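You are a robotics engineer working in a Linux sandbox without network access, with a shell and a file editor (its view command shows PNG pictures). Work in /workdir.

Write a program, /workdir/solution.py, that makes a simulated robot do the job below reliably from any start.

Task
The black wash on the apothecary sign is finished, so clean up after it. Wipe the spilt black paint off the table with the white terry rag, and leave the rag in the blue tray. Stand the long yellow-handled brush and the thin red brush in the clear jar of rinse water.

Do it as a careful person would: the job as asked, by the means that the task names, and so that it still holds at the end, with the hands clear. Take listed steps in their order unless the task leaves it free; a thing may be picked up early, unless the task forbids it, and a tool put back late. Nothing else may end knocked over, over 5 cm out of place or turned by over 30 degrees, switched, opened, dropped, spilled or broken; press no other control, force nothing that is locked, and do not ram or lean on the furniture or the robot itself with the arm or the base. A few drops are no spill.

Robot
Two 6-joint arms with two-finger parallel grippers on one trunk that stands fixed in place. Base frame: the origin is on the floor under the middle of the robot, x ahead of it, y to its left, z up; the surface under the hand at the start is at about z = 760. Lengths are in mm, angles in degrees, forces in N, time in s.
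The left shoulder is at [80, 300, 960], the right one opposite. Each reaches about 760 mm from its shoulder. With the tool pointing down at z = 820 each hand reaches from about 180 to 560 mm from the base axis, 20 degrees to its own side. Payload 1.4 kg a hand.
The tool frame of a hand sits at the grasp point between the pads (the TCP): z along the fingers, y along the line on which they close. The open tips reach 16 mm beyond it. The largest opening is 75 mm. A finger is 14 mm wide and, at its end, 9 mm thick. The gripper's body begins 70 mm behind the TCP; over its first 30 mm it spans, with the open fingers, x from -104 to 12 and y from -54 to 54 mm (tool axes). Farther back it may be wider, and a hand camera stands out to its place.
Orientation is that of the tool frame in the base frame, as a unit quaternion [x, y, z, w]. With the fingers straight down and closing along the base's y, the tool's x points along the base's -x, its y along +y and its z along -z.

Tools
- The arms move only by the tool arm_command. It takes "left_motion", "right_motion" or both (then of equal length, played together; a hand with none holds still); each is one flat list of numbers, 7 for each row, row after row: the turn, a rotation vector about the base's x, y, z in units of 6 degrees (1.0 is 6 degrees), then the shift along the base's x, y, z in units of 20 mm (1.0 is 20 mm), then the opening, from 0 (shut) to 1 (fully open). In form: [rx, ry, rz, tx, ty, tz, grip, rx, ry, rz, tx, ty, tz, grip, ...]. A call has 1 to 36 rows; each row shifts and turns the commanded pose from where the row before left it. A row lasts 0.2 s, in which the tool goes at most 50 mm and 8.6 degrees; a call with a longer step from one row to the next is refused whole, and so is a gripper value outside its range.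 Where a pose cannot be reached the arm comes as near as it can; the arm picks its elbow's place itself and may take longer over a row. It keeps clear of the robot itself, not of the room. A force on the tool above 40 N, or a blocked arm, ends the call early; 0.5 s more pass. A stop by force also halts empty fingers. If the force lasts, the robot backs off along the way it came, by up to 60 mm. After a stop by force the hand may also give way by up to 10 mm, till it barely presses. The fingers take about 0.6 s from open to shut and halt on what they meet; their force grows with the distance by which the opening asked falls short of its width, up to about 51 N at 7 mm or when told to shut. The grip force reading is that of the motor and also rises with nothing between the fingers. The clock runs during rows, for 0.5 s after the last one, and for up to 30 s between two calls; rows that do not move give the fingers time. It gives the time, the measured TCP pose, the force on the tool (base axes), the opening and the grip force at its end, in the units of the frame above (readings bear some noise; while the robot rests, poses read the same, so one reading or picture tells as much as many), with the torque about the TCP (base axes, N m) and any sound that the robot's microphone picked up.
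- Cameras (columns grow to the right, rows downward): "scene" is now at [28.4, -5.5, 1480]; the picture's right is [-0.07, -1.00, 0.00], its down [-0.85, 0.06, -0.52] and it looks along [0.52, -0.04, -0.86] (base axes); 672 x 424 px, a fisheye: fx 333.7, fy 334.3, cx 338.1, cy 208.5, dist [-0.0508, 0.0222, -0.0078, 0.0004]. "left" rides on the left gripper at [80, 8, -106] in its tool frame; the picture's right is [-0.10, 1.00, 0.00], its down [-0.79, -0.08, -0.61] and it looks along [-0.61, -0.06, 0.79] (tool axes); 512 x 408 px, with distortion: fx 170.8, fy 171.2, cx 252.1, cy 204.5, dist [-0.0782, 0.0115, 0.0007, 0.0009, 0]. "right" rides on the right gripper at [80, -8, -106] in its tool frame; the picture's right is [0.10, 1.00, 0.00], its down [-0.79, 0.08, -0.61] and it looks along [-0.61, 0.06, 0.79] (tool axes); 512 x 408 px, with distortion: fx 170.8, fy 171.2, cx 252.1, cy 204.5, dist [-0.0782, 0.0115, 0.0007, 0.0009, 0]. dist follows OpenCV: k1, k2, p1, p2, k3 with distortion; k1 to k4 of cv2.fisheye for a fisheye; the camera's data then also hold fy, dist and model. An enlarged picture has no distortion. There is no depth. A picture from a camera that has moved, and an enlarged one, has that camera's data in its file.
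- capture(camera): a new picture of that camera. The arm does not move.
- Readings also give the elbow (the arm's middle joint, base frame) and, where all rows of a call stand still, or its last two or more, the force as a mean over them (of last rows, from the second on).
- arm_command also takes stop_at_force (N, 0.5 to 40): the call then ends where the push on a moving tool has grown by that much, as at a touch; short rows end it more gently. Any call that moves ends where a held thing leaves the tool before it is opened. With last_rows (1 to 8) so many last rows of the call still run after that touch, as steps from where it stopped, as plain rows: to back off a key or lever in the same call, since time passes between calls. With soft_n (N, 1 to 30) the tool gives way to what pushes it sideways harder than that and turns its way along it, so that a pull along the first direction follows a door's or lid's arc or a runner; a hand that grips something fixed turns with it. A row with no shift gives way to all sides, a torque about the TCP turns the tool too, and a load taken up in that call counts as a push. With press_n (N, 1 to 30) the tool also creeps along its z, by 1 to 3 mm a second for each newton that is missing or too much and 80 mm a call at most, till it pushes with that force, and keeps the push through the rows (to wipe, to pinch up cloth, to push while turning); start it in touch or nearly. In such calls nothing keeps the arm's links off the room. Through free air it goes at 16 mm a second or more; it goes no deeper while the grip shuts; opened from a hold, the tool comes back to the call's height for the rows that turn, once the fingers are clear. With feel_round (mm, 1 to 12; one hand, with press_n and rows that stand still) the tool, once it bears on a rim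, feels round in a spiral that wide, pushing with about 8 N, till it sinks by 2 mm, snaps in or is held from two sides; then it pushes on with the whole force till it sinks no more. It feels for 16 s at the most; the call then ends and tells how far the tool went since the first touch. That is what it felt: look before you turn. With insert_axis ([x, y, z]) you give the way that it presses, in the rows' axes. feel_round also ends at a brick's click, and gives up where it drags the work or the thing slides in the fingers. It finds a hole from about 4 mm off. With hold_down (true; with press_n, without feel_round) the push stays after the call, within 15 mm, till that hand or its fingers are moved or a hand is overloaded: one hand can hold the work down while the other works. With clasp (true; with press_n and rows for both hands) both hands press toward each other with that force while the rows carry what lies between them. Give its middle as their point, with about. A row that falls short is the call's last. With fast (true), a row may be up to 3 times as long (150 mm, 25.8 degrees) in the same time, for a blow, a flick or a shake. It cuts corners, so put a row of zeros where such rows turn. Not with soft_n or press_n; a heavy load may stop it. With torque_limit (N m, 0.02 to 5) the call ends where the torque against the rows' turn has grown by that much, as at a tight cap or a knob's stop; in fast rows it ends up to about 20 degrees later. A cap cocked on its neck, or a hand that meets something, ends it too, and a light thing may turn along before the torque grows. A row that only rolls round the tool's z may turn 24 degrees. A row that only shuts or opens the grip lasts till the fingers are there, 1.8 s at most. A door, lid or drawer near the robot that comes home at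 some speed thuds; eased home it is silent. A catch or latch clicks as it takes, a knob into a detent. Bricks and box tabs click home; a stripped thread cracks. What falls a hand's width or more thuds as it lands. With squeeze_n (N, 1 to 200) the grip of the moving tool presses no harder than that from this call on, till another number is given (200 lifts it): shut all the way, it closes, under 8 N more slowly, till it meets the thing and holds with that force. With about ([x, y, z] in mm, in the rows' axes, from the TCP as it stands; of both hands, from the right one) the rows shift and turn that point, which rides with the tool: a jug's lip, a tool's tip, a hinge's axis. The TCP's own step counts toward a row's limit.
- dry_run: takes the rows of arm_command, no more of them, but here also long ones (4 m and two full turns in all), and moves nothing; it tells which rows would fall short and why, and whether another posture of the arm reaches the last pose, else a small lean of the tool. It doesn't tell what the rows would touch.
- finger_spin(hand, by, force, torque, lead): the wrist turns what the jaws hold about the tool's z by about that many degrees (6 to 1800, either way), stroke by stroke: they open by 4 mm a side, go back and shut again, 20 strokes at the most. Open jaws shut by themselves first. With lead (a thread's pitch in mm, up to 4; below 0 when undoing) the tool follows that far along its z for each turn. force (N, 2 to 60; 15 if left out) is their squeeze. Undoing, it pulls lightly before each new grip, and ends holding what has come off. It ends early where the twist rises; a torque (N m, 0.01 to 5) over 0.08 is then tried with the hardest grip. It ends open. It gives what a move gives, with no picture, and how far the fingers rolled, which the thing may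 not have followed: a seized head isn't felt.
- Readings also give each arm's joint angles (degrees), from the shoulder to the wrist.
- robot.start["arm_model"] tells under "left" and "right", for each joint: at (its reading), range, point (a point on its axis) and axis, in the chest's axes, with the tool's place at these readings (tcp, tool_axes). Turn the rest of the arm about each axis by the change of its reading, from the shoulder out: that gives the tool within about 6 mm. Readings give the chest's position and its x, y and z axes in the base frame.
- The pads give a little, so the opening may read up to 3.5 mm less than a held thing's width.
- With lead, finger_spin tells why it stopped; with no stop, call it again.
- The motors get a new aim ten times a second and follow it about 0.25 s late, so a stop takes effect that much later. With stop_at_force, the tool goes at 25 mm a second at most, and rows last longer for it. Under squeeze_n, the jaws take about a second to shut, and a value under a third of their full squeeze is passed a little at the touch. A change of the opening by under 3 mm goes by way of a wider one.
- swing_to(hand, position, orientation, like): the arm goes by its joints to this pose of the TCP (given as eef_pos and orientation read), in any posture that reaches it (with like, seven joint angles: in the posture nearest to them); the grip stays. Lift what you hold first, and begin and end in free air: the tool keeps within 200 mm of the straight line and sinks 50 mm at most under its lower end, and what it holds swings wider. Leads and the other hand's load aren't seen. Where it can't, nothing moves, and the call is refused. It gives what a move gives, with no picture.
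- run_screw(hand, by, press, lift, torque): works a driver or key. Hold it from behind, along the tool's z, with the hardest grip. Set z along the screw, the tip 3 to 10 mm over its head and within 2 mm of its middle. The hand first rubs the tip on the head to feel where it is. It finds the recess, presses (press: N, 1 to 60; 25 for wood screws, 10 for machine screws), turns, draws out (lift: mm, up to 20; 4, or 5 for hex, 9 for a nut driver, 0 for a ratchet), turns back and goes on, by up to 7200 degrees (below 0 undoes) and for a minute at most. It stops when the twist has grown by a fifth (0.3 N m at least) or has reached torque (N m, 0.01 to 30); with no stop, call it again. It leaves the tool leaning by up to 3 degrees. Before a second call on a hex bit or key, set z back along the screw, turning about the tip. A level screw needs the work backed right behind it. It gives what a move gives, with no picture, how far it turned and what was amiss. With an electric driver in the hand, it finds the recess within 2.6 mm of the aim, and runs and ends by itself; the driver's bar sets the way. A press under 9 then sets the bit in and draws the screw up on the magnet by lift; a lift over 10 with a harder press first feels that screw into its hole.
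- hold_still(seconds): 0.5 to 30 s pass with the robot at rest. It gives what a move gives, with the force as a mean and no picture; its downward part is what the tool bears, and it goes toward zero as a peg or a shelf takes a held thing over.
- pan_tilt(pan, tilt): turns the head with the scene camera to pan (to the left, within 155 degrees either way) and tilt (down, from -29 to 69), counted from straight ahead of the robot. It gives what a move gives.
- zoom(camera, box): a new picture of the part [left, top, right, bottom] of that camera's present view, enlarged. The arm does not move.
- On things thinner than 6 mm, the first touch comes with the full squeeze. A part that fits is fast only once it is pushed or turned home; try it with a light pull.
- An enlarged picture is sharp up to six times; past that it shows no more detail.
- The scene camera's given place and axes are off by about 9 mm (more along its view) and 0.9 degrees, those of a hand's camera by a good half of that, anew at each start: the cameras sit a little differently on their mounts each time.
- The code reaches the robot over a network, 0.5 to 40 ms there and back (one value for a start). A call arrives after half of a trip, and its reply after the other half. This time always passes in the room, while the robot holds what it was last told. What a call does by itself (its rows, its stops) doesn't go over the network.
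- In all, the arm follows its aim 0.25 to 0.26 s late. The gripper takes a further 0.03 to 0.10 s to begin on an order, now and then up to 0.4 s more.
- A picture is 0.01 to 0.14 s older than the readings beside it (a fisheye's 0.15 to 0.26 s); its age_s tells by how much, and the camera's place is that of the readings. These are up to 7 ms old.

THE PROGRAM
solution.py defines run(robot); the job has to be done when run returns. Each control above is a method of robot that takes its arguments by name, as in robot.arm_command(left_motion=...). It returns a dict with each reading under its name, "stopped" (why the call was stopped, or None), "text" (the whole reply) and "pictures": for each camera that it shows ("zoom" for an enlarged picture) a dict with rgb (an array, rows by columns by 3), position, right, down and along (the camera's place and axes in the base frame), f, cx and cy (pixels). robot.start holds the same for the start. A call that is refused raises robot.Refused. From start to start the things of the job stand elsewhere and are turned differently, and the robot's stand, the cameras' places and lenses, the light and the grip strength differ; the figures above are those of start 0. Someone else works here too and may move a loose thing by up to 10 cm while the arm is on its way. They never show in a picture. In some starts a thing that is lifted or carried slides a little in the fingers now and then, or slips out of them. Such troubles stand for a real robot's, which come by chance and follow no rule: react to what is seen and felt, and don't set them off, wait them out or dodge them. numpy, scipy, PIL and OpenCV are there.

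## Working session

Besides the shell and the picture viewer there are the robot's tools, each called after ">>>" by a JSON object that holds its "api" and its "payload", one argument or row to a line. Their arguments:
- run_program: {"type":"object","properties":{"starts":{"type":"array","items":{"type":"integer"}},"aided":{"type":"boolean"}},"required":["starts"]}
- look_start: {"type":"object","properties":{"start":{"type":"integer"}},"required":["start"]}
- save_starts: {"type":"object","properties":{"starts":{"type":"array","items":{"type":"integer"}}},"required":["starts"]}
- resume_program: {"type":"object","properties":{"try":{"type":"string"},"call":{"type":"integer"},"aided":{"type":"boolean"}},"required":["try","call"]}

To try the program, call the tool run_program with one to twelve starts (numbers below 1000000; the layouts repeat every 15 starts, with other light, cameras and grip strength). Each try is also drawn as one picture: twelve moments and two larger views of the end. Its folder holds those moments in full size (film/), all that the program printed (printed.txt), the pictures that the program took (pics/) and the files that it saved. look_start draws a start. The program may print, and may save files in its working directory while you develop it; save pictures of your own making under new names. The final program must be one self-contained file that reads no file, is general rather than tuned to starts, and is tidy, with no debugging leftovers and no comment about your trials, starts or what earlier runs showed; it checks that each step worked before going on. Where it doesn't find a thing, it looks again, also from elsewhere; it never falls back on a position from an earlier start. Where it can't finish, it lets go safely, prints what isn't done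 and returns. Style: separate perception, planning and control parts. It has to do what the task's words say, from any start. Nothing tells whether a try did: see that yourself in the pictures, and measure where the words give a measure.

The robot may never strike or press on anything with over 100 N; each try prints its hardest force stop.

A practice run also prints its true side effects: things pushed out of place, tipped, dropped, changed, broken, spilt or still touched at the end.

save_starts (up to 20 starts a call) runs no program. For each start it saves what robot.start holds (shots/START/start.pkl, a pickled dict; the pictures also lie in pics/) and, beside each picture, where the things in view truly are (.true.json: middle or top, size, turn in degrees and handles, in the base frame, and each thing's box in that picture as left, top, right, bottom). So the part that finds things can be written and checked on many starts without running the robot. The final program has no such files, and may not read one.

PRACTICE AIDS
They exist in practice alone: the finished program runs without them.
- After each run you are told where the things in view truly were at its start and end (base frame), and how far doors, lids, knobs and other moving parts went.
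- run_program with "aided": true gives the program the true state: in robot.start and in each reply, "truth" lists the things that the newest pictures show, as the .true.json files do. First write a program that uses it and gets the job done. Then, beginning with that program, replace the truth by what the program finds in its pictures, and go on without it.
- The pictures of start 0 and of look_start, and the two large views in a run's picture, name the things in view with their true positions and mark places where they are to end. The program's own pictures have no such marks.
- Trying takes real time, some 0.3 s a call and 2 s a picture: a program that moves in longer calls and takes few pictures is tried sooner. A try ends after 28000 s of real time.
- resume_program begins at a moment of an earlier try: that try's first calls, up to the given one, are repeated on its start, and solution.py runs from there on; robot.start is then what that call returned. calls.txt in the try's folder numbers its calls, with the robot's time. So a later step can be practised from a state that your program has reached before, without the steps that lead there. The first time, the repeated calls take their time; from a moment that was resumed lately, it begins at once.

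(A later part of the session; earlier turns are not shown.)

>>> {"api": "run_program", "payload": {
  "starts": [135,136,137,138,139,140,141,142,146,147,148,149]
}}

```text
start 135: the program ran to its end; ended at 236 s after 175 calls; force stops 0; side effects: none; picture: runs/038_start135/film.png
truly, at the start (base frame, mm): terry rag middle [607.0, 130.0, 769.0]; sorting tray top [278.0, -61.0, 762.0], turned -169.0 degrees; flat paint brush middle [538.0, -296.0, 767.0], turned 63.0 degrees; water jar middle [353.0, -240.0, 825.0], turned -42.0 degrees; detail brush middle [387.0, 251.0, 763.0], turned -78.0 degrees; tube cap middle [577.0, -325.0, 784.0], turned 92.0 degrees; pearl grey paint tube middle [660.0, -323.0, 773.0], turned 92.0 degrees; tube cap middle [498.0, 442.0, 784.0], turned 93.0 degrees; lamp black paint tube middle [581.0, 446.0, 773.0], turned 93.0 degrees; apothecary sign middle [686.0, -111.0, 766.0], turned -90.0 degrees; tube cap middle [503.0, 545.0, 784.0], turned 87.0 degrees; felt sheet middle [711.0, -117.0, 761.0]; antique gold paint tube middle [586.0, 540.0, 773.0], turned 87.0 degrees; dragonfly middle [800.0, -301.0, 762.0], turned -89.0 degrees; tube cap middle [493.0, 613.0, 784.0], turned 92.0 degrees; sorting tray middle [278.0, -61.0, 772.0], turned -166.0 degrees
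truly, at the end (base frame, mm): terry rag middle [299.0, -76.0, 787.0]; sorting tray top [278.0, -61.0, 762.0], turned -169.0 degrees; flat paint brush middle [388.0, -272.0, 907.0], turned 137.0 degrees; water jar middle [353.0, -240.0, 825.0], turned -42.0 degrees; detail brush middle [380.0, -248.0, 850.0], turned 121.0 degrees; tube cap middle [493.0, 613.0, 784.0], turned 92.0 degrees; tube cap middle [503.0, 545.0, 784.0], turned 87.0 degrees; tube cap middle [498.0, 700.0, 784.0], turned 90.0 degrees; tube cap middle [498.0, 442.0, 784.0], turned 93.0 degrees
Looking again: the yellow brush slipped out of the right hand
All done.

start 136: the program ran to its end; ended at 209 s after 153 calls; force stops 0; side effects: none; picture: runs/038_start136/film.png
truly, at the start (base frame, mm): terry rag middle [657.0, 130.0, 769.0]; sorting tray top [346.0, -37.0, 762.0], turned 100.0 degrees; flat paint brush middle [588.0, -296.0, 767.0], turned 63.0 degrees; water jar middle [436.0, -308.0, 825.0], turned -92.0 degrees; detail brush middle [362.0, 163.0, 763.0], turned 148.0 degrees; tube cap middle [548.0, 442.0, 784.0], turned 93.0 degrees; lamp black paint tube middle [631.0, 446.0, 773.0], turned 93.0 degrees; sorting tray middle [346.0, -37.0, 772.0], turned 103.0 degrees; tube cap middle [553.0, 545.0, 784.0], turned 87.0 degrees; tube cap middle [627.0, -325.0, 784.0], turned 92.0 degrees; antique gold paint tube middle [636.0, 540.0, 773.0], turned 87.0 degrees; tube cap middle [543.0, 613.0, 784.0], turned 92.0 degrees; copper paint tube middle [626.0, 617.0, 773.0], turned 92.0 degrees; pearl grey paint tube middle [710.0, -323.0, 773.0], turned 92.0 degrees; paint palette middle [793.0, 162.0, 766.0], turned -90.0 degrees; tube cap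 middle [548.0, 700.0, 784.0], turned 90.0 degrees
truly, at the end (base frame, mm): terry rag middle [338.0, -33.0, 778.0]; sorting tray top [346.0, -37.0, 762.0], turned 100.0 degrees; flat paint brush middle [483.0, -312.0, 907.0], turned 172.0 degrees; water jar middle [436.0, -308.0, 825.0], turned -92.0 degrees; detail brush middle [450.0, -279.0, 852.0], turned -131.0 degrees
truly, parts that move: dryer dial turns from 0 (shut) to 120 (open) degrees: 0 at the start, 0 to 0 on the way, 0 at the end
All done.

start 137: the program ran to its end; ended at 255 s after 189 calls; force stops 0; side effects: none; picture: runs/038_start137/film.png
truly, at the start (base frame, mm): terry rag middle [607.0, 130.0, 769.0]; sorting tray top [290.0, -84.0, 762.0], turned 86.0 degrees; flat paint brush middle [538.0, -296.0, 767.0], turned 63.0 degrees; water jar middle [430.0, -210.0, 825.0], turned -90.0 degrees; detail brush middle [333.0, 161.0, 763.0], turned -46.0 degrees; tube cap middle [498.0, 442.0, 784.0], turned 93.0 degrees; sorting tray middle [290.0, -84.0, 772.0], turned 89.0 degrees; lamp black paint tube middle [581.0, 446.0, 773.0], turned 93.0 degrees; tube cap middle [503.0, 545.0, 784.0], turned 87.0 degrees; tube cap middle [577.0, -325.0, 784.0], turned 92.0 degrees; antique gold paint tube middle [586.0, 540.0, 773.0], turned 87.0 degrees; tube cap middle [493.0, 613.0, 784.0], turned 92.0 degrees; pearl grey paint tube middle [660.0, -323.0, 773.0], turned 92.0 degrees; copper paint tube middle [576.0, 617.0, 773.0], turned 92.0 degrees; paint palette middle [743.0, 162.0, 766.0], turned -90.0 degrees; felt scrap middle [790.0, 287.0, 772.0]
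truly, at the end (base frame, mm): terry rag middle [305.0, -67.0, 781.0]; sorting tray top [290.0, -84.0, 762.0], turned 86.0 degrees; flat paint brush middle [474.0, -196.0, 906.0], turned -158.0 degrees; water jar middle [430.0, -210.0, 825.0], turned -90.0 degrees; detail brush middle [460.0, -218.0, 850.0], turned -134.0 degrees
truly, parts that move: dryer dial turns from 0 (shut) to 120 (open) degrees: 0 at the start, 0 to 0 on the way, 0 at the end
Looking again: the red brush has moved
All done.

start 138: the program ran to its end; ended at 247 s after 184 calls; force stops 0; side effects: none; picture: runs/038_start138/film.png
truly, at the start (base frame, mm): terry rag middle [408.0, 521.0, 769.0]; sorting tray top [330.0, 125.0, 762.0], turned 122.0 degrees; flat paint brush middle [661.0, 171.0, 767.0], turned 108.0 degrees; water jar middle [559.0, 41.0, 825.0], turned -38.0 degrees; detail brush middle [238.0, 433.0, 763.0], turned -126.0 degrees; sorting tray middle [330.0, 125.0, 772.0], turned 125.0 degrees; apothecary sign middle [634.0, 407.0, 766.0], turned -45.0 degrees; felt sheet middle [656.0, 420.0, 761.0]; tube cap middle [708.0, 178.0, 784.0], turned 137.0 degrees; paint palette middle [481.0, 640.0, 766.0], turned -45.0 degrees; pearl grey paint tube middle [766.0, 238.0, 773.0], turned 137.0 degrees; lattice medallion middle [654.0, 649.0, 762.0], turned -45.0 degrees
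truly, at the end (base frame, mm): terry rag middle [312.0, 125.0, 782.0]; sorting tray top [330.0, 125.0, 762.0], turned 122.0 degrees; flat paint brush middle [574.0, -2.0, 905.0], turned 108.0 degrees; water jar middle [559.0, 41.0, 825.0], turned -38.0 degrees; detail brush middle [578.0, 24.0, 848.0], turned 97.0 degrees; tube cap middle [111.0, 665.0, 784.0], turned 138.0 degrees; tube cap middle [41.0, 741.0, 784.0], turned 132.0 degrees; lamp black paint tube middle [166.0, 726.0, 773.0], turned 138.0 degrees; antique gold paint tube middle [103.0, 796.0, 773.0], turned 132.0 degrees; tube cap middle [-14.0, 782.0, 784.0], turned 137.0 degrees; copper paint tube middle [42.0, 843.0, 773.0], turned 137.0 degrees; tube cap middle [-72.0, 847.0, 784.0], turned 135.0 degrees; olive green paint tube middle [-14.0, 906.0, 773.0], turned 135.0 degrees; felt scrap middle [427.0, 761.0, 772.0]; paint palette middle [481.0, 640.0, 766.0], turned -45.0 degrees
All done.

start 139: the program ran to its end; ended at 271 s after 205 calls; force stops 0; side effects: none; picture: runs/038_start139/film.png
truly, at the start (base frame, mm): terry rag middle [607.0, 230.0, 769.0]; sorting tray top [293.0, -51.0, 762.0], turned -29.0 degrees; flat paint brush middle [538.0, -196.0, 767.0], turned 63.0 degrees; water jar middle [372.0, -231.0, 825.0], turned 63.0 degrees; detail brush middle [305.0, 203.0, 763.0], turned 88.0 degrees; tube cap middle [577.0, -225.0, 784.0], turned 92.0 degrees; pearl grey paint tube middle [660.0, -223.0, 773.0], turned 92.0 degrees; tube cap middle [498.0, 542.0, 784.0], turned 93.0 degrees; lamp black paint tube middle [581.0, 546.0, 773.0], turned 93.0 degrees; dragonfly middle [800.0, -201.0, 762.0], turned -89.0 degrees; sorting tray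 middle [293.0, -51.0, 772.0], turned -26.0 degrees; apothecary sign middle [686.0, -11.0, 766.0], turned -90.0 degrees; paint palette middle [743.0, 262.0, 766.0], turned -90.0 degrees; felt sheet middle [711.0, -17.0, 761.0]; tube cap middle [503.0, 645.0, 784.0], turned 87.0 degrees; antique gold paint tube middle [586.0, 640.0, 773.0], turned 87.0 degrees
truly, at the end (base frame, mm): terry rag middle [284.0, -65.0, 781.0]; sorting tray top [293.0, -51.0, 762.0], turned -29.0 degrees; flat paint brush middle [417.0, -216.0, 905.0], turned -162.0 degrees; water jar middle [373.0, -231.0, 825.0], turned 63.0 degrees; detail brush middle [361.0, -238.0, 841.0], turned 89.0 degrees
Looking again: the yellow brush slipped out of the right hand
All done.

start 140: the program ran to its end; ended at 208 s after 152 calls; force stops 0; side effects: none; picture: runs/038_start140/film.png
truly, at the start (base frame, mm): terry rag middle [657.0, 80.0, 769.0]; sorting tray top [334.0, -65.0, 762.0], turned -13.0 degrees; flat paint brush middle [588.0, -346.0, 767.0], turned 63.0 degrees; water jar middle [390.0, -244.0, 825.0], turned -4.0 degrees; detail brush middle [485.0, 285.0, 763.0], turned -154.0 degrees; tube cap middle [548.0, 392.0, 784.0], turned 93.0 degrees; sorting tray middle [334.0, -65.0, 772.0], turned -10.0 degrees; lamp black paint tube middle [631.0, 396.0, 773.0], turned 93.0 degrees; tube cap middle [553.0, 495.0, 784.0], turned 87.0 degrees; antique gold paint tube middle [636.0, 490.0, 773.0], turned 87.0 degrees; tube cap middle [543.0, 563.0, 784.0], turned 92.0 degrees; tube cap middle [627.0, -375.0, 784.0], turned 92.0 degrees; copper paint tube middle [626.0, 567.0, 773.0], turned 92.0 degrees; tube cap middle [548.0, 650.0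, 784.0], turned 90.0 degrees; pearl grey paint tube middle [710.0, -373.0, 773.0], turned 92.0 degrees; olive green paint tube middle [631.0, 650.0, 773.0], turned 90.0 degrees
truly, at the end (base frame, mm): terry rag middle [332.0, -71.0, 781.0]; sorting tray top [333.0, -64.0, 762.0], turned -13.0 degrees; flat paint brush middle [437.0, -247.0, 906.0], turned -180.0 degrees; water jar middle [390.0, -244.0, 825.0], turned -4.0 degrees; detail brush middle [403.0, -239.0, 853.0], turned 116.0 degrees
truly, parts that move: dryer dial turns from 0 (shut) to 120 (open) degrees: 0 at the start, 0 to 0 on the way, 0 at the end
All done.

start 141: the program ran to its end; ended at 204 s after 144 calls; force stops 0; side effects: none; picture: runs/038_start141/film.png
truly, at the start (base frame, mm): terry rag middle [607.0, 130.0, 769.0]; sorting tray top [250.0, -188.0, 762.0], turned -94.0 degrees; flat paint brush middle [538.0, -296.0, 767.0], turned 63.0 degrees; water jar middle [430.0, -210.0, 825.0], turned -90.0 degrees; detail brush middle [303.0, 241.0, 763.0], turned 50.0 degrees; sorting tray middle [250.0, -188.0, 772.0], turned -91.0 degrees; tube cap middle [498.0, 442.0, 784.0], turned 93.0 degrees; lamp black paint tube middle [581.0, 446.0, 773.0], turned 93.0 degrees; tube cap middle [503.0, 545.0, 784.0], turned 87.0 degrees; tube cap middle [577.0, -325.0, 784.0], turned 92.0 degrees; antique gold paint tube middle [586.0, 540.0, 773.0], turned 87.0 degrees; tube cap middle [493.0, 613.0, 784.0], turned 92.0 degrees; pearl grey paint tube middle [660.0, -323.0, 773.0], turned 92.0 degrees; copper paint tube middle [576.0, 617.0, 773.0], turned 92.0 degrees; paint palette middle [743.0, 162.0, 766.0], turned -90.0 degrees; felt scrap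 middle [790.0, 287.0, 772.0]
truly, at the end (base frame, mm): terry rag middle [246.0, -179.0, 781.0]; sorting tray top [250.0, -188.0, 762.0], turned -94.0 degrees; flat paint brush middle [478.0, -215.0, 907.0], turned 172.0 degrees; water jar middle [431.0, -210.0, 825.0], turned -89.0 degrees; detail brush middle [457.0, -200.0, 850.0], turned 160.0 degrees; tube cap middle [493.0, 613.0, 784.0], turned 92.0 degrees; tube cap middle [503.0, 545.0, 784.0], turned 87.0 degrees; tube cap middle [498.0, 700.0, 784.0], turned 90.0 degrees
All done.

start 142: the program ran to its end; ended at 206 s after 148 calls; force stops 0; side effects: none; picture: runs/038_start142/film.png
truly, at the start (base frame, mm): terry rag middle [657.0, 80.0, 769.0]; sorting tray top [326.0, -97.0, 762.0], turned 176.0 degrees; flat paint brush middle [588.0, -346.0, 767.0], turned 63.0 degrees; water jar middle [371.0, -266.0, 825.0], turned 7.0 degrees; detail brush middle [495.0, 200.0, 763.0], turned 98.0 degrees; tube cap middle [627.0, -375.0, 784.0], turned 92.0 degrees; pearl grey paint tube middle [710.0, -373.0, 773.0], turned 92.0 degrees; lamp black paint tube middle [631.0, 396.0, 773.0], turned 93.0 degrees; tube cap middle [553.0, 495.0, 784.0], turned 87.0 degrees; sorting tray middle [326.0, -97.0, 772.0], turned 179.0 degrees; apothecary sign middle [736.0, -161.0, 766.0], turned -90.0 degrees; felt sheet middle [761.0, -167.0, 761.0]; antique gold paint tube middle [636.0, 490.0, 773.0], turned 87.0 degrees; tube cap middle [543.0, 563.0, 784.0], turned 92.0 degrees; copper paint tube middle [626.0, 567.0, 773.0], turned 92.0 degrees; dragonfly middle [850.0, -351.0, 762.0], turned -89.0 degrees
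truly, at the end (base frame, mm): terry rag middle [329.0, -96.0, 779.0]; sorting tray top [326.0, -97.0, 762.0], turned 176.0 degrees; flat paint brush middle [417.0, -264.0, 905.0], turned -176.0 degrees; water jar middle [371.0, -266.0, 825.0], turned 8.0 degrees; detail brush middle [380.0, -260.0, 854.0], turned 101.0 degrees
All done.

start 146: the program ran to its end; ended at 214 s after 151 calls; force stops 0; side effects: none; picture: runs/038_start146/film.png
truly, at the start (base frame, mm): terry rag middle [657.0, 130.0, 769.0]; sorting tray top [332.0, -135.0, 762.0], turned 85.0 degrees; flat paint brush middle [588.0, -296.0, 767.0], turned 63.0 degrees; water jar middle [480.0, -210.0, 825.0], turned -90.0 degrees; detail brush middle [464.0, 224.0, 763.0], turned -97.0 degrees; sorting tray middle [332.0, -135.0, 772.0], turned 88.0 degrees; tube cap middle [627.0, -325.0, 784.0], turned 92.0 degrees; lamp black paint tube middle [631.0, 446.0, 773.0], turned 93.0 degrees; tube cap middle [553.0, 545.0, 784.0], turned 87.0 degrees; pearl grey paint tube middle [710.0, -323.0, 773.0], turned 92.0 degrees; antique gold paint tube middle [636.0, 540.0, 773.0], turned 87.0 degrees; tube cap middle [543.0, 613.0, 784.0], turned 92.0 degrees; apothecary sign middle [736.0, -111.0, 766.0], turned -90.0 degrees; copper paint tube middle [626.0, 617.0, 773.0], turned 92.0 degrees; felt sheet middle [761.0, -117.0, 761.0]; paint palette middle [793.0, 162.0, 766.0], turned -90.0 degrees
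truly, at the end (base frame, mm): terry rag middle [309.0, -133.0, 781.0]; sorting tray top [326.0, -131.0, 762.0], turned 84.0 degrees; flat paint brush middle [527.0, -211.0, 907.0], turned 174.0 degrees; water jar middle [480.0, -210.0, 825.0], turned -90.0 degrees; detail brush middle [505.0, -197.0, 849.0], turned 162.0 degrees
truly, parts that move: dryer dial turns from 0 (shut) to 120 (open) degrees: 0 at the start, 0 to 0 on the way, 0 at the end
All done.

start 147: the program ran to its end; ended at 237 s after 172 calls; force stops 0; side effects: none; picture: runs/038_start147/film.png
truly, at the start (base frame, mm): terry rag middle [657.0, 80.0, 769.0]; sorting tray top [340.0, -160.0, 762.0], turned -93.0 degrees; flat paint brush middle [588.0, -346.0, 767.0], turned 63.0 degrees; water jar middle [480.0, -260.0, 825.0], turned -90.0 degrees; detail brush middle [470.0, 277.0, 763.0], turned 17.0 degrees; sorting tray middle [340.0, -160.0, 772.0], turned -90.0 degrees; tube cap middle [627.0, -375.0, 784.0], turned 92.0 degrees; lamp black paint tube middle [631.0, 396.0, 773.0], turned 93.0 degrees; tube cap middle [553.0, 495.0, 784.0], turned 87.0 degrees; antique gold paint tube middle [636.0, 490.0, 773.0], turned 87.0 degrees; tube cap middle [543.0, 563.0, 784.0], turned 92.0 degrees; pearl grey paint tube middle [710.0, -373.0, 773.0], turned 92.0 degrees; copper paint tube middle [626.0, 567.0, 773.0], turned 92.0 degrees; apothecary sign middle [736.0, -161.0, 766.0], turned -90.0 degrees; tube cap middle [548.0, 650.0, 784.0], turned 90.0 degrees; felt sheet middle [761.0, -167.0, 761.0]
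truly, at the end (base frame, mm): terry rag middle [335.0, -177.0, 778.0]; sorting tray top [340.0, -160.0, 762.0], turned -93.0 degrees; flat paint brush middle [526.0, -249.0, 907.0], turned -169.0 degrees; water jar middle [480.0, -260.0, 825.0], turned -90.0 degrees; detail brush middle [507.0, -266.0, 850.0], turned -150.0 degrees
truly, parts that move: dryer dial turns from 0 (shut) to 120 (open) degrees: 0 at the start, 0 to 0 on the way, 0 at the end
All done.

start 148: the program ran to its end; ended at 214 s after 153 calls; force stops 0; side effects: none; picture: runs/038_start148/film.png
truly, at the start (base frame, mm): terry rag middle [657.0, 30.0, 769.0]; sorting tray top [323.0, -186.0, 762.0], turned 87.0 degrees; flat paint brush middle [588.0, -396.0, 767.0], turned 63.0 degrees; water jar middle [480.0, -310.0, 825.0], turned -90.0 degrees; detail brush middle [426.0, 15.0, 763.0], turned -157.0 degrees; sorting tray middle [323.0, -186.0, 772.0], turned 90.0 degrees; tube cap middle [548.0, 342.0, 784.0], turned 93.0 degrees; tube cap middle [553.0, 445.0, 784.0], turned 87.0 degrees; lamp black paint tube middle [631.0, 346.0, 773.0], turned 93.0 degrees; tube cap middle [543.0, 513.0, 784.0], turned 92.0 degrees; tube cap middle [627.0, -425.0, 784.0], turned 92.0 degrees; antique gold paint tube middle [636.0, 440.0, 773.0], turned 87.0 degrees; copper paint tube middle [626.0, 517.0, 773.0], turned 92.0 degrees; pearl grey paint tube middle [710.0, -423.0, 773.0], turned 92.0 degrees; tube cap middle [548.0, 600.0, 784.0], turned 90.0 degrees; apothecary sign middle [736.0, -211.0, 766.0], turned -90.0 degrees
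truly, at the end (base frame, mm): terry rag middle [328.0, -190.0, 780.0]; sorting tray top [323.0, -186.0, 762.0], turned 86.0 degrees; flat paint brush middle [527.0, -319.0, 906.0], turned 172.0 degrees; water jar middle [480.0, -310.0, 825.0], turned -89.0 degrees; detail brush middle [491.0, -280.0, 852.0], turned -96.0 degrees
truly, parts that move: dryer dial turns from 0 (shut) to 120 (open) degrees: 0 at the start, 0 to 0 on the way, 0 at the end
All done.

start 149: the program ran to its end; ended at 203 s after 146 calls; force stops 0; side effects: none; picture: runs/038_start149/film.png
truly, at the start (base frame, mm): terry rag middle [657.0, 80.0, 769.0]; sorting tray top [325.0, -87.0, 762.0], turned 54.0 degrees; flat paint brush middle [588.0, -346.0, 767.0], turned 63.0 degrees; water jar middle [480.0, -260.0, 825.0], turned -90.0 degrees; detail brush middle [472.0, 192.0, 763.0], turned 74.0 degrees; sorting tray middle [325.0, -87.0, 772.0], turned 57.0 degrees; tube cap middle [627.0, -375.0, 784.0], turned 92.0 degrees; lamp black paint tube middle [631.0, 396.0, 773.0], turned 93.0 degrees; tube cap middle [553.0, 495.0, 784.0], turned 87.0 degrees; antique gold paint tube middle [636.0, 490.0, 773.0], turned 87.0 degrees; tube cap middle [543.0, 563.0, 784.0], turned 92.0 degrees; pearl grey paint tube middle [710.0, -373.0, 773.0], turned 92.0 degrees; copper paint tube middle [626.0, 567.0, 773.0], turned 92.0 degrees; apothecary sign middle [736.0, -161.0, 766.0], turned -90.0 degrees; tube cap middle [548.0, 650.0, 784.0], turned 90.0 degrees; felt sheet middle [761.0, -167.0, 761.0]
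truly, at the end (base frame, mm): terry rag middle [330.0, -91.0, 780.0]; sorting tray top [325.0, -87.0, 762.0], turned 54.0 degrees; flat paint brush middle [527.0, -252.0, 907.0], turned -174.0 degrees; water jar middle [480.0, -260.0, 825.0], turned -90.0 degrees; detail brush middle [499.0, -233.0, 853.0], turned -125.0 degrees
All done.
```

```bash
cd /workdir && md5sum solution.py final_v5.py && wc -l solution.py && ls runs | tail -20 && ls runs/038_start135 && ls runs/038_start135/pics | tail -20 && cat runs/038_start135/printed.txt
```

```text
5295fc3af54194f7a71985d99e67ea27  solution.py
5295fc3af54194f7a71985d99e67ea27  final_v5.py
1796 solution.py
037_start124
037_start125
037_start126
037_start127
037_start128
037_start129
037_start133
037_start134
038_start135
038_start136
038_start137
038_start138
038_start139
038_start140
038_start141
038_start142
038_start146
038_start147
038_start148
038_start149
calls.txt
film
film.png
pics
printed.txt
solution.py
166_scene.json
166_scene.png
167_left.json
167_left.png
178_zoom.json
178_zoom.png
179_scene.json
179_scene.png
183_scene.json
183_scene.png
184_zoom.json
184_zoom.png
196_scene.json
196_scene.png
197_zoom.json
197_zoom.png
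198_zoom.json
198_zoom.png
199_zoom.json
199_zoom.png
Looking again: the yellow brush slipped out of the right hand
All done.
```

```bash
cd /workdir && cat mont.py && ls runs/038_start135/film && python - <<'E'
from PIL import Image
im=Image.open('runs/038_start135/film.png');print(im.size)
import glob
for f in sorted(glob.glob('runs/038_start135/film/*')): print(f, Image.open(f).size)
E
```

```text
import sys
from PIL import Image, ImageDraw
def mont(out,files,cols=3,w=None):
    ims=[Image.open(f).convert('RGB') for f in files]
    if w: ims=[i.resize((w,int(i.height*w/i.width)),Image.LANCZOS) for i in ims]
    W=max(i.width for i in ims);H=max(i.height for i in ims)
    rows=(len(ims)+cols-1)//cols
    m=Image.new('RGB',(W*cols,H*rows))
    for k,i in enumerate(ims):
        m.paste(i,((k%cols)*W,(k//cols)*H))
        ImageDraw.Draw(m).text(((k%cols)*W+3,(k//cols)*H+3),'/'.join(files[k].split('/')[-3:]).replace('/pics','').replace('.png',''),fill=(255,0,255))
    m.save(out)
if __name__=='__main__':
    mont(sys.argv[1],sys.argv[4:],int(sys.argv[2]),int(sys.argv[3]) or None)
00_0s.png
01_14s.png
02_34s.png
03_48s.png
04_73s.png
05_95s.png
06_116s.png
07_144s.png
08_169s.png
09_193s.png
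10_215s.png
11_236s.png
(1280, 1000)
runs/038_start135/film/00_0s.png (640, 400)
runs/038_start135/film/01_14s.png (640, 400)
runs/038_start135/film/02_34s.png (640, 400)
runs/038_start135/film/03_48s.png (640, 400)
runs/038_start135/film/04_73s.png (640, 400)
runs/038_start135/film/05_95s.png (640, 400)
runs/038_start135/film/06_116s.png (640, 400)
runs/038_start135/film/07_144s.png (640, 400)
runs/038_start135/film/08_169s.png (640, 400)
runs/038_start135/film/09_193s.png (640, 400)
runs/038_start135/film/10_215s.png (640, 400)
runs/038_start135/film/11_236s.png (640, 400)
```

View /workdir/runs/038_start135/film.png

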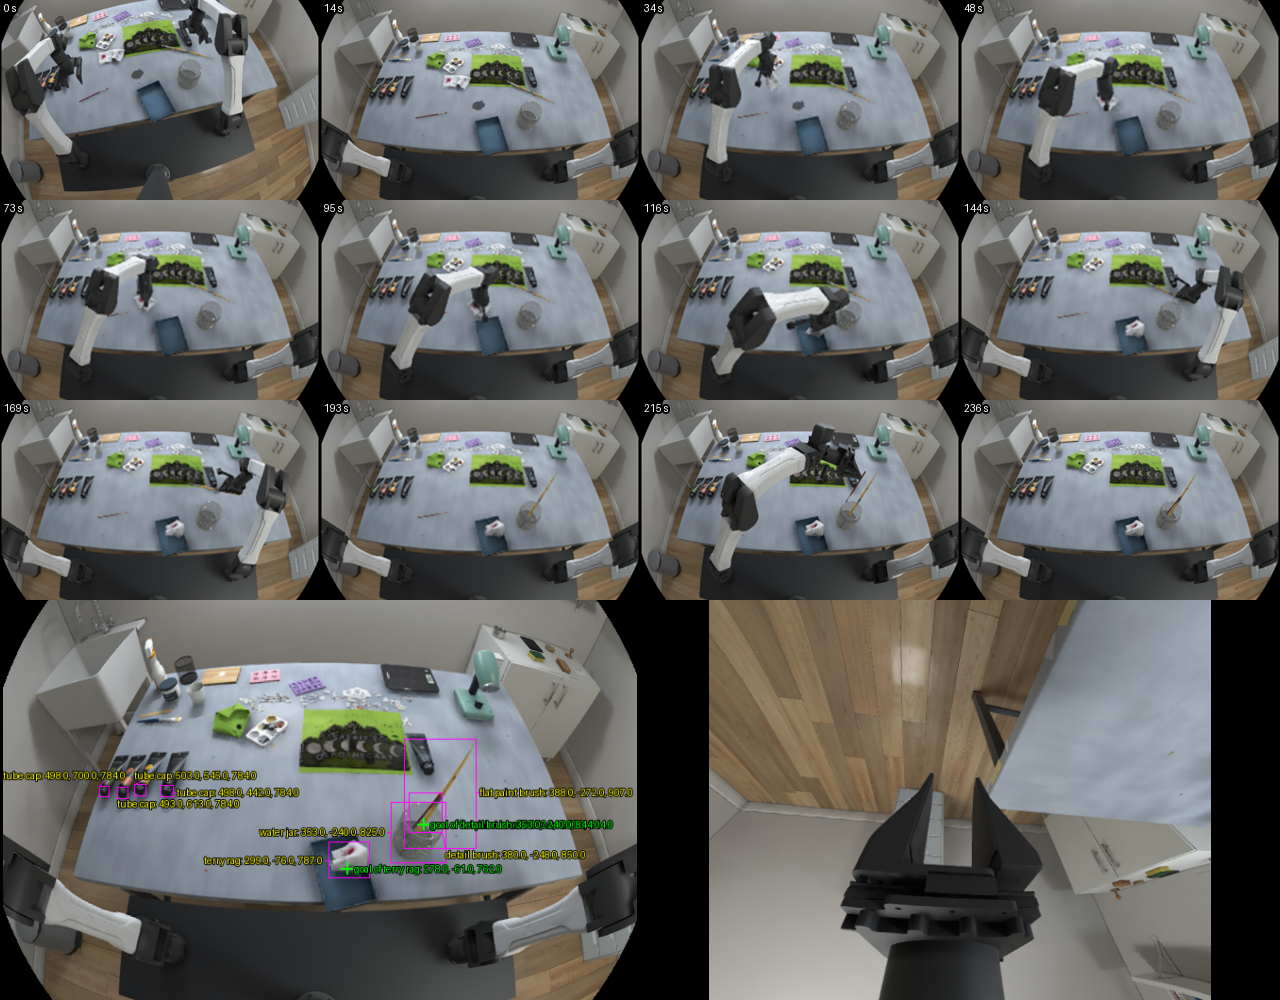

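```bash
cd /workdir && for s in 135 136 137 138 139 140 141 142 146 147 148 149; do echo $s $(ls runs/038_start$s/pics/*.png | tail -4 | xargs -n1 basename); done; F=""; for s in 135 136 137 138 139 140; do F="$F $(ls runs/038_start$s/pics/*zoom.png | tail -3)"; done; python mont.py view/e1.png 6 300 $F; F=""; for s in 141 142 146 147 148 149; do F="$F $(ls runs/038_start$s/pics/*zoom.png | tail -3)"; done; python mont.py view/e2.png 6 300 $F
```

```text
135 196_scene.png 197_zoom.png 198_zoom.png 199_zoom.png
136 173_scene.png 174_zoom.png 175_zoom.png 176_zoom.png
137 212_scene.png 213_zoom.png 214_zoom.png 215_zoom.png
138 207_scene.png 208_zoom.png 209_zoom.png 210_zoom.png
139 228_scene.png 229_zoom.png 230_zoom.png 231_zoom.png
140 173_scene.png 174_zoom.png 175_zoom.png 176_zoom.png
141 165_scene.png 166_zoom.png 167_zoom.png 168_zoom.png
142 168_scene.png 169_zoom.png 170_zoom.png 171_zoom.png
146 173_scene.png 174_zoom.png 175_zoom.png 176_zoom.png
147 195_scene.png 196_zoom.png 197_zoom.png 198_zoom.png
148 175_scene.png 176_zoom.png 177_zoom.png 178_zoom.png
149 165_scene.png 166_zoom.png 167_zoom.png 168_zoom.png
```

View /workdir/view/e1.png

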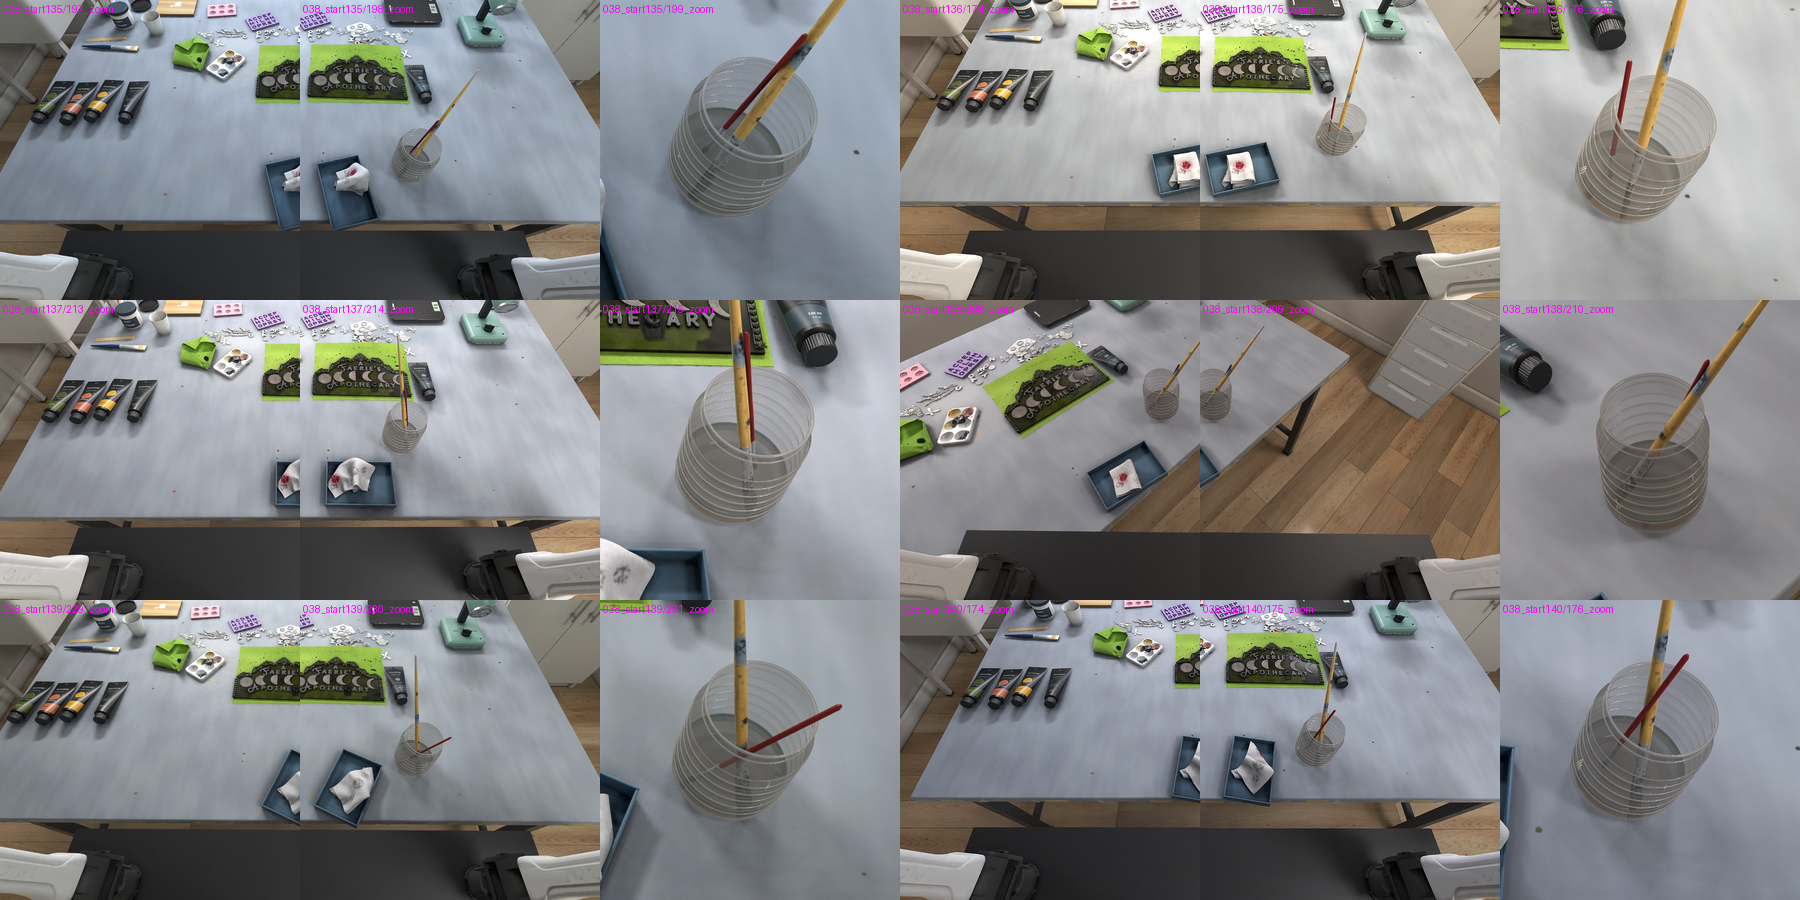

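View /workdir/view/e2.png

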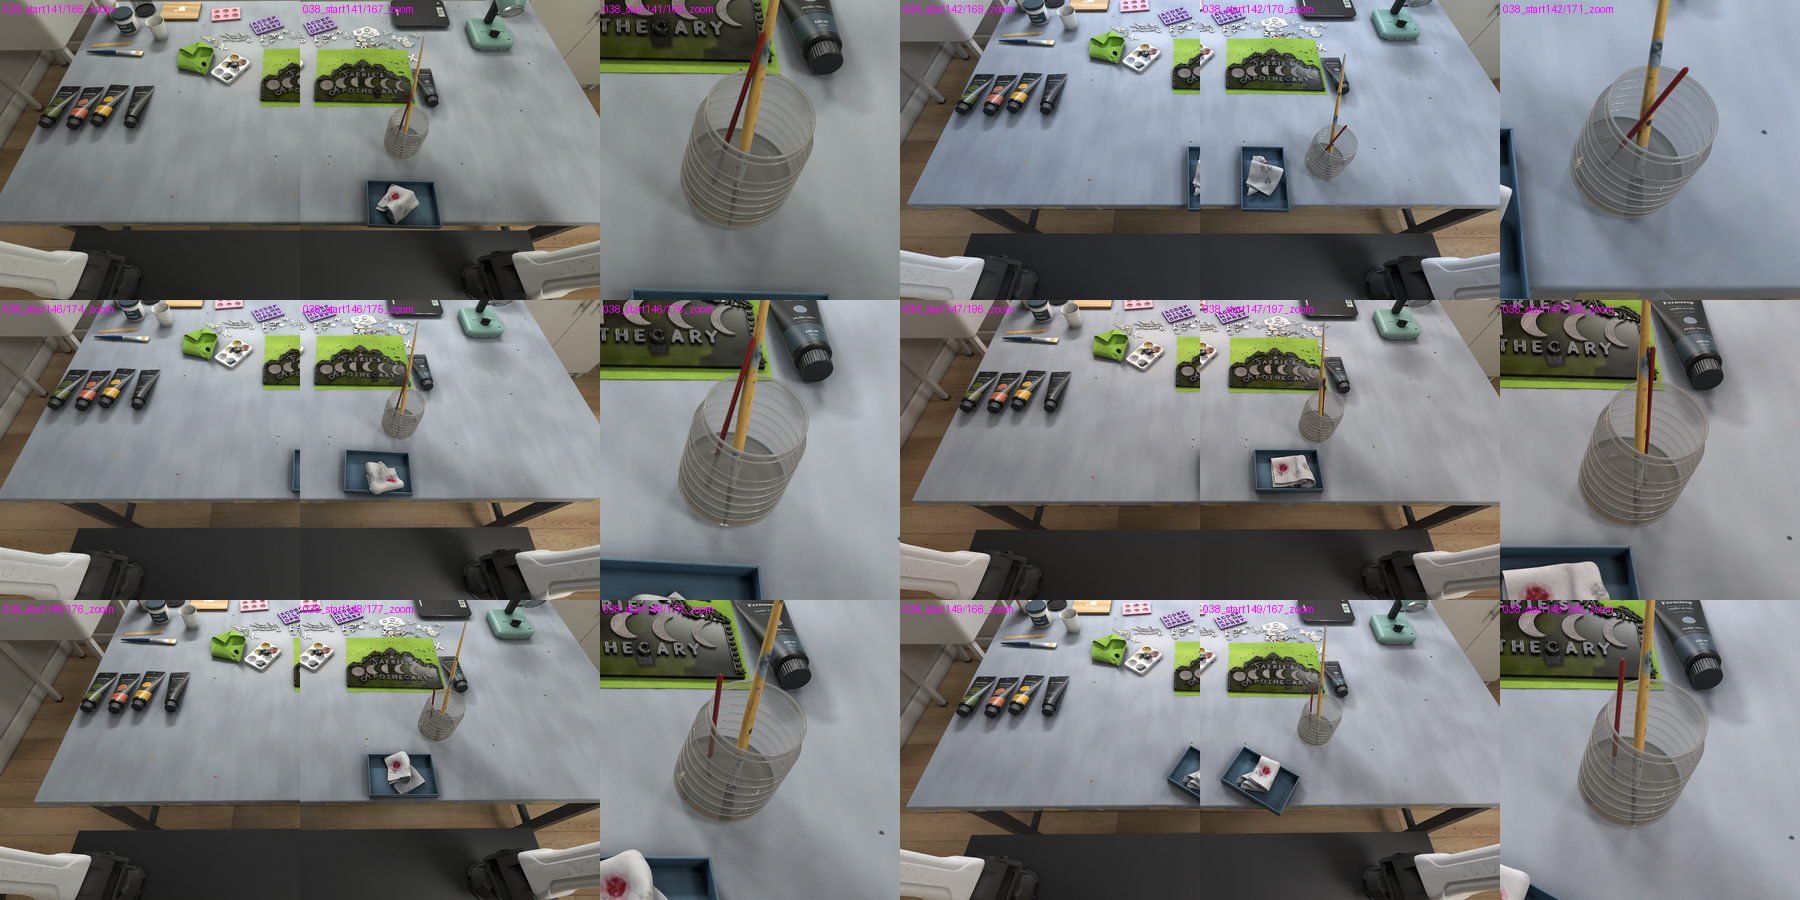

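>>> {"api": "run_program", "payload": {
  "starts": [145]
}}

```text
start 145: the simulator could not run this start; take another
```

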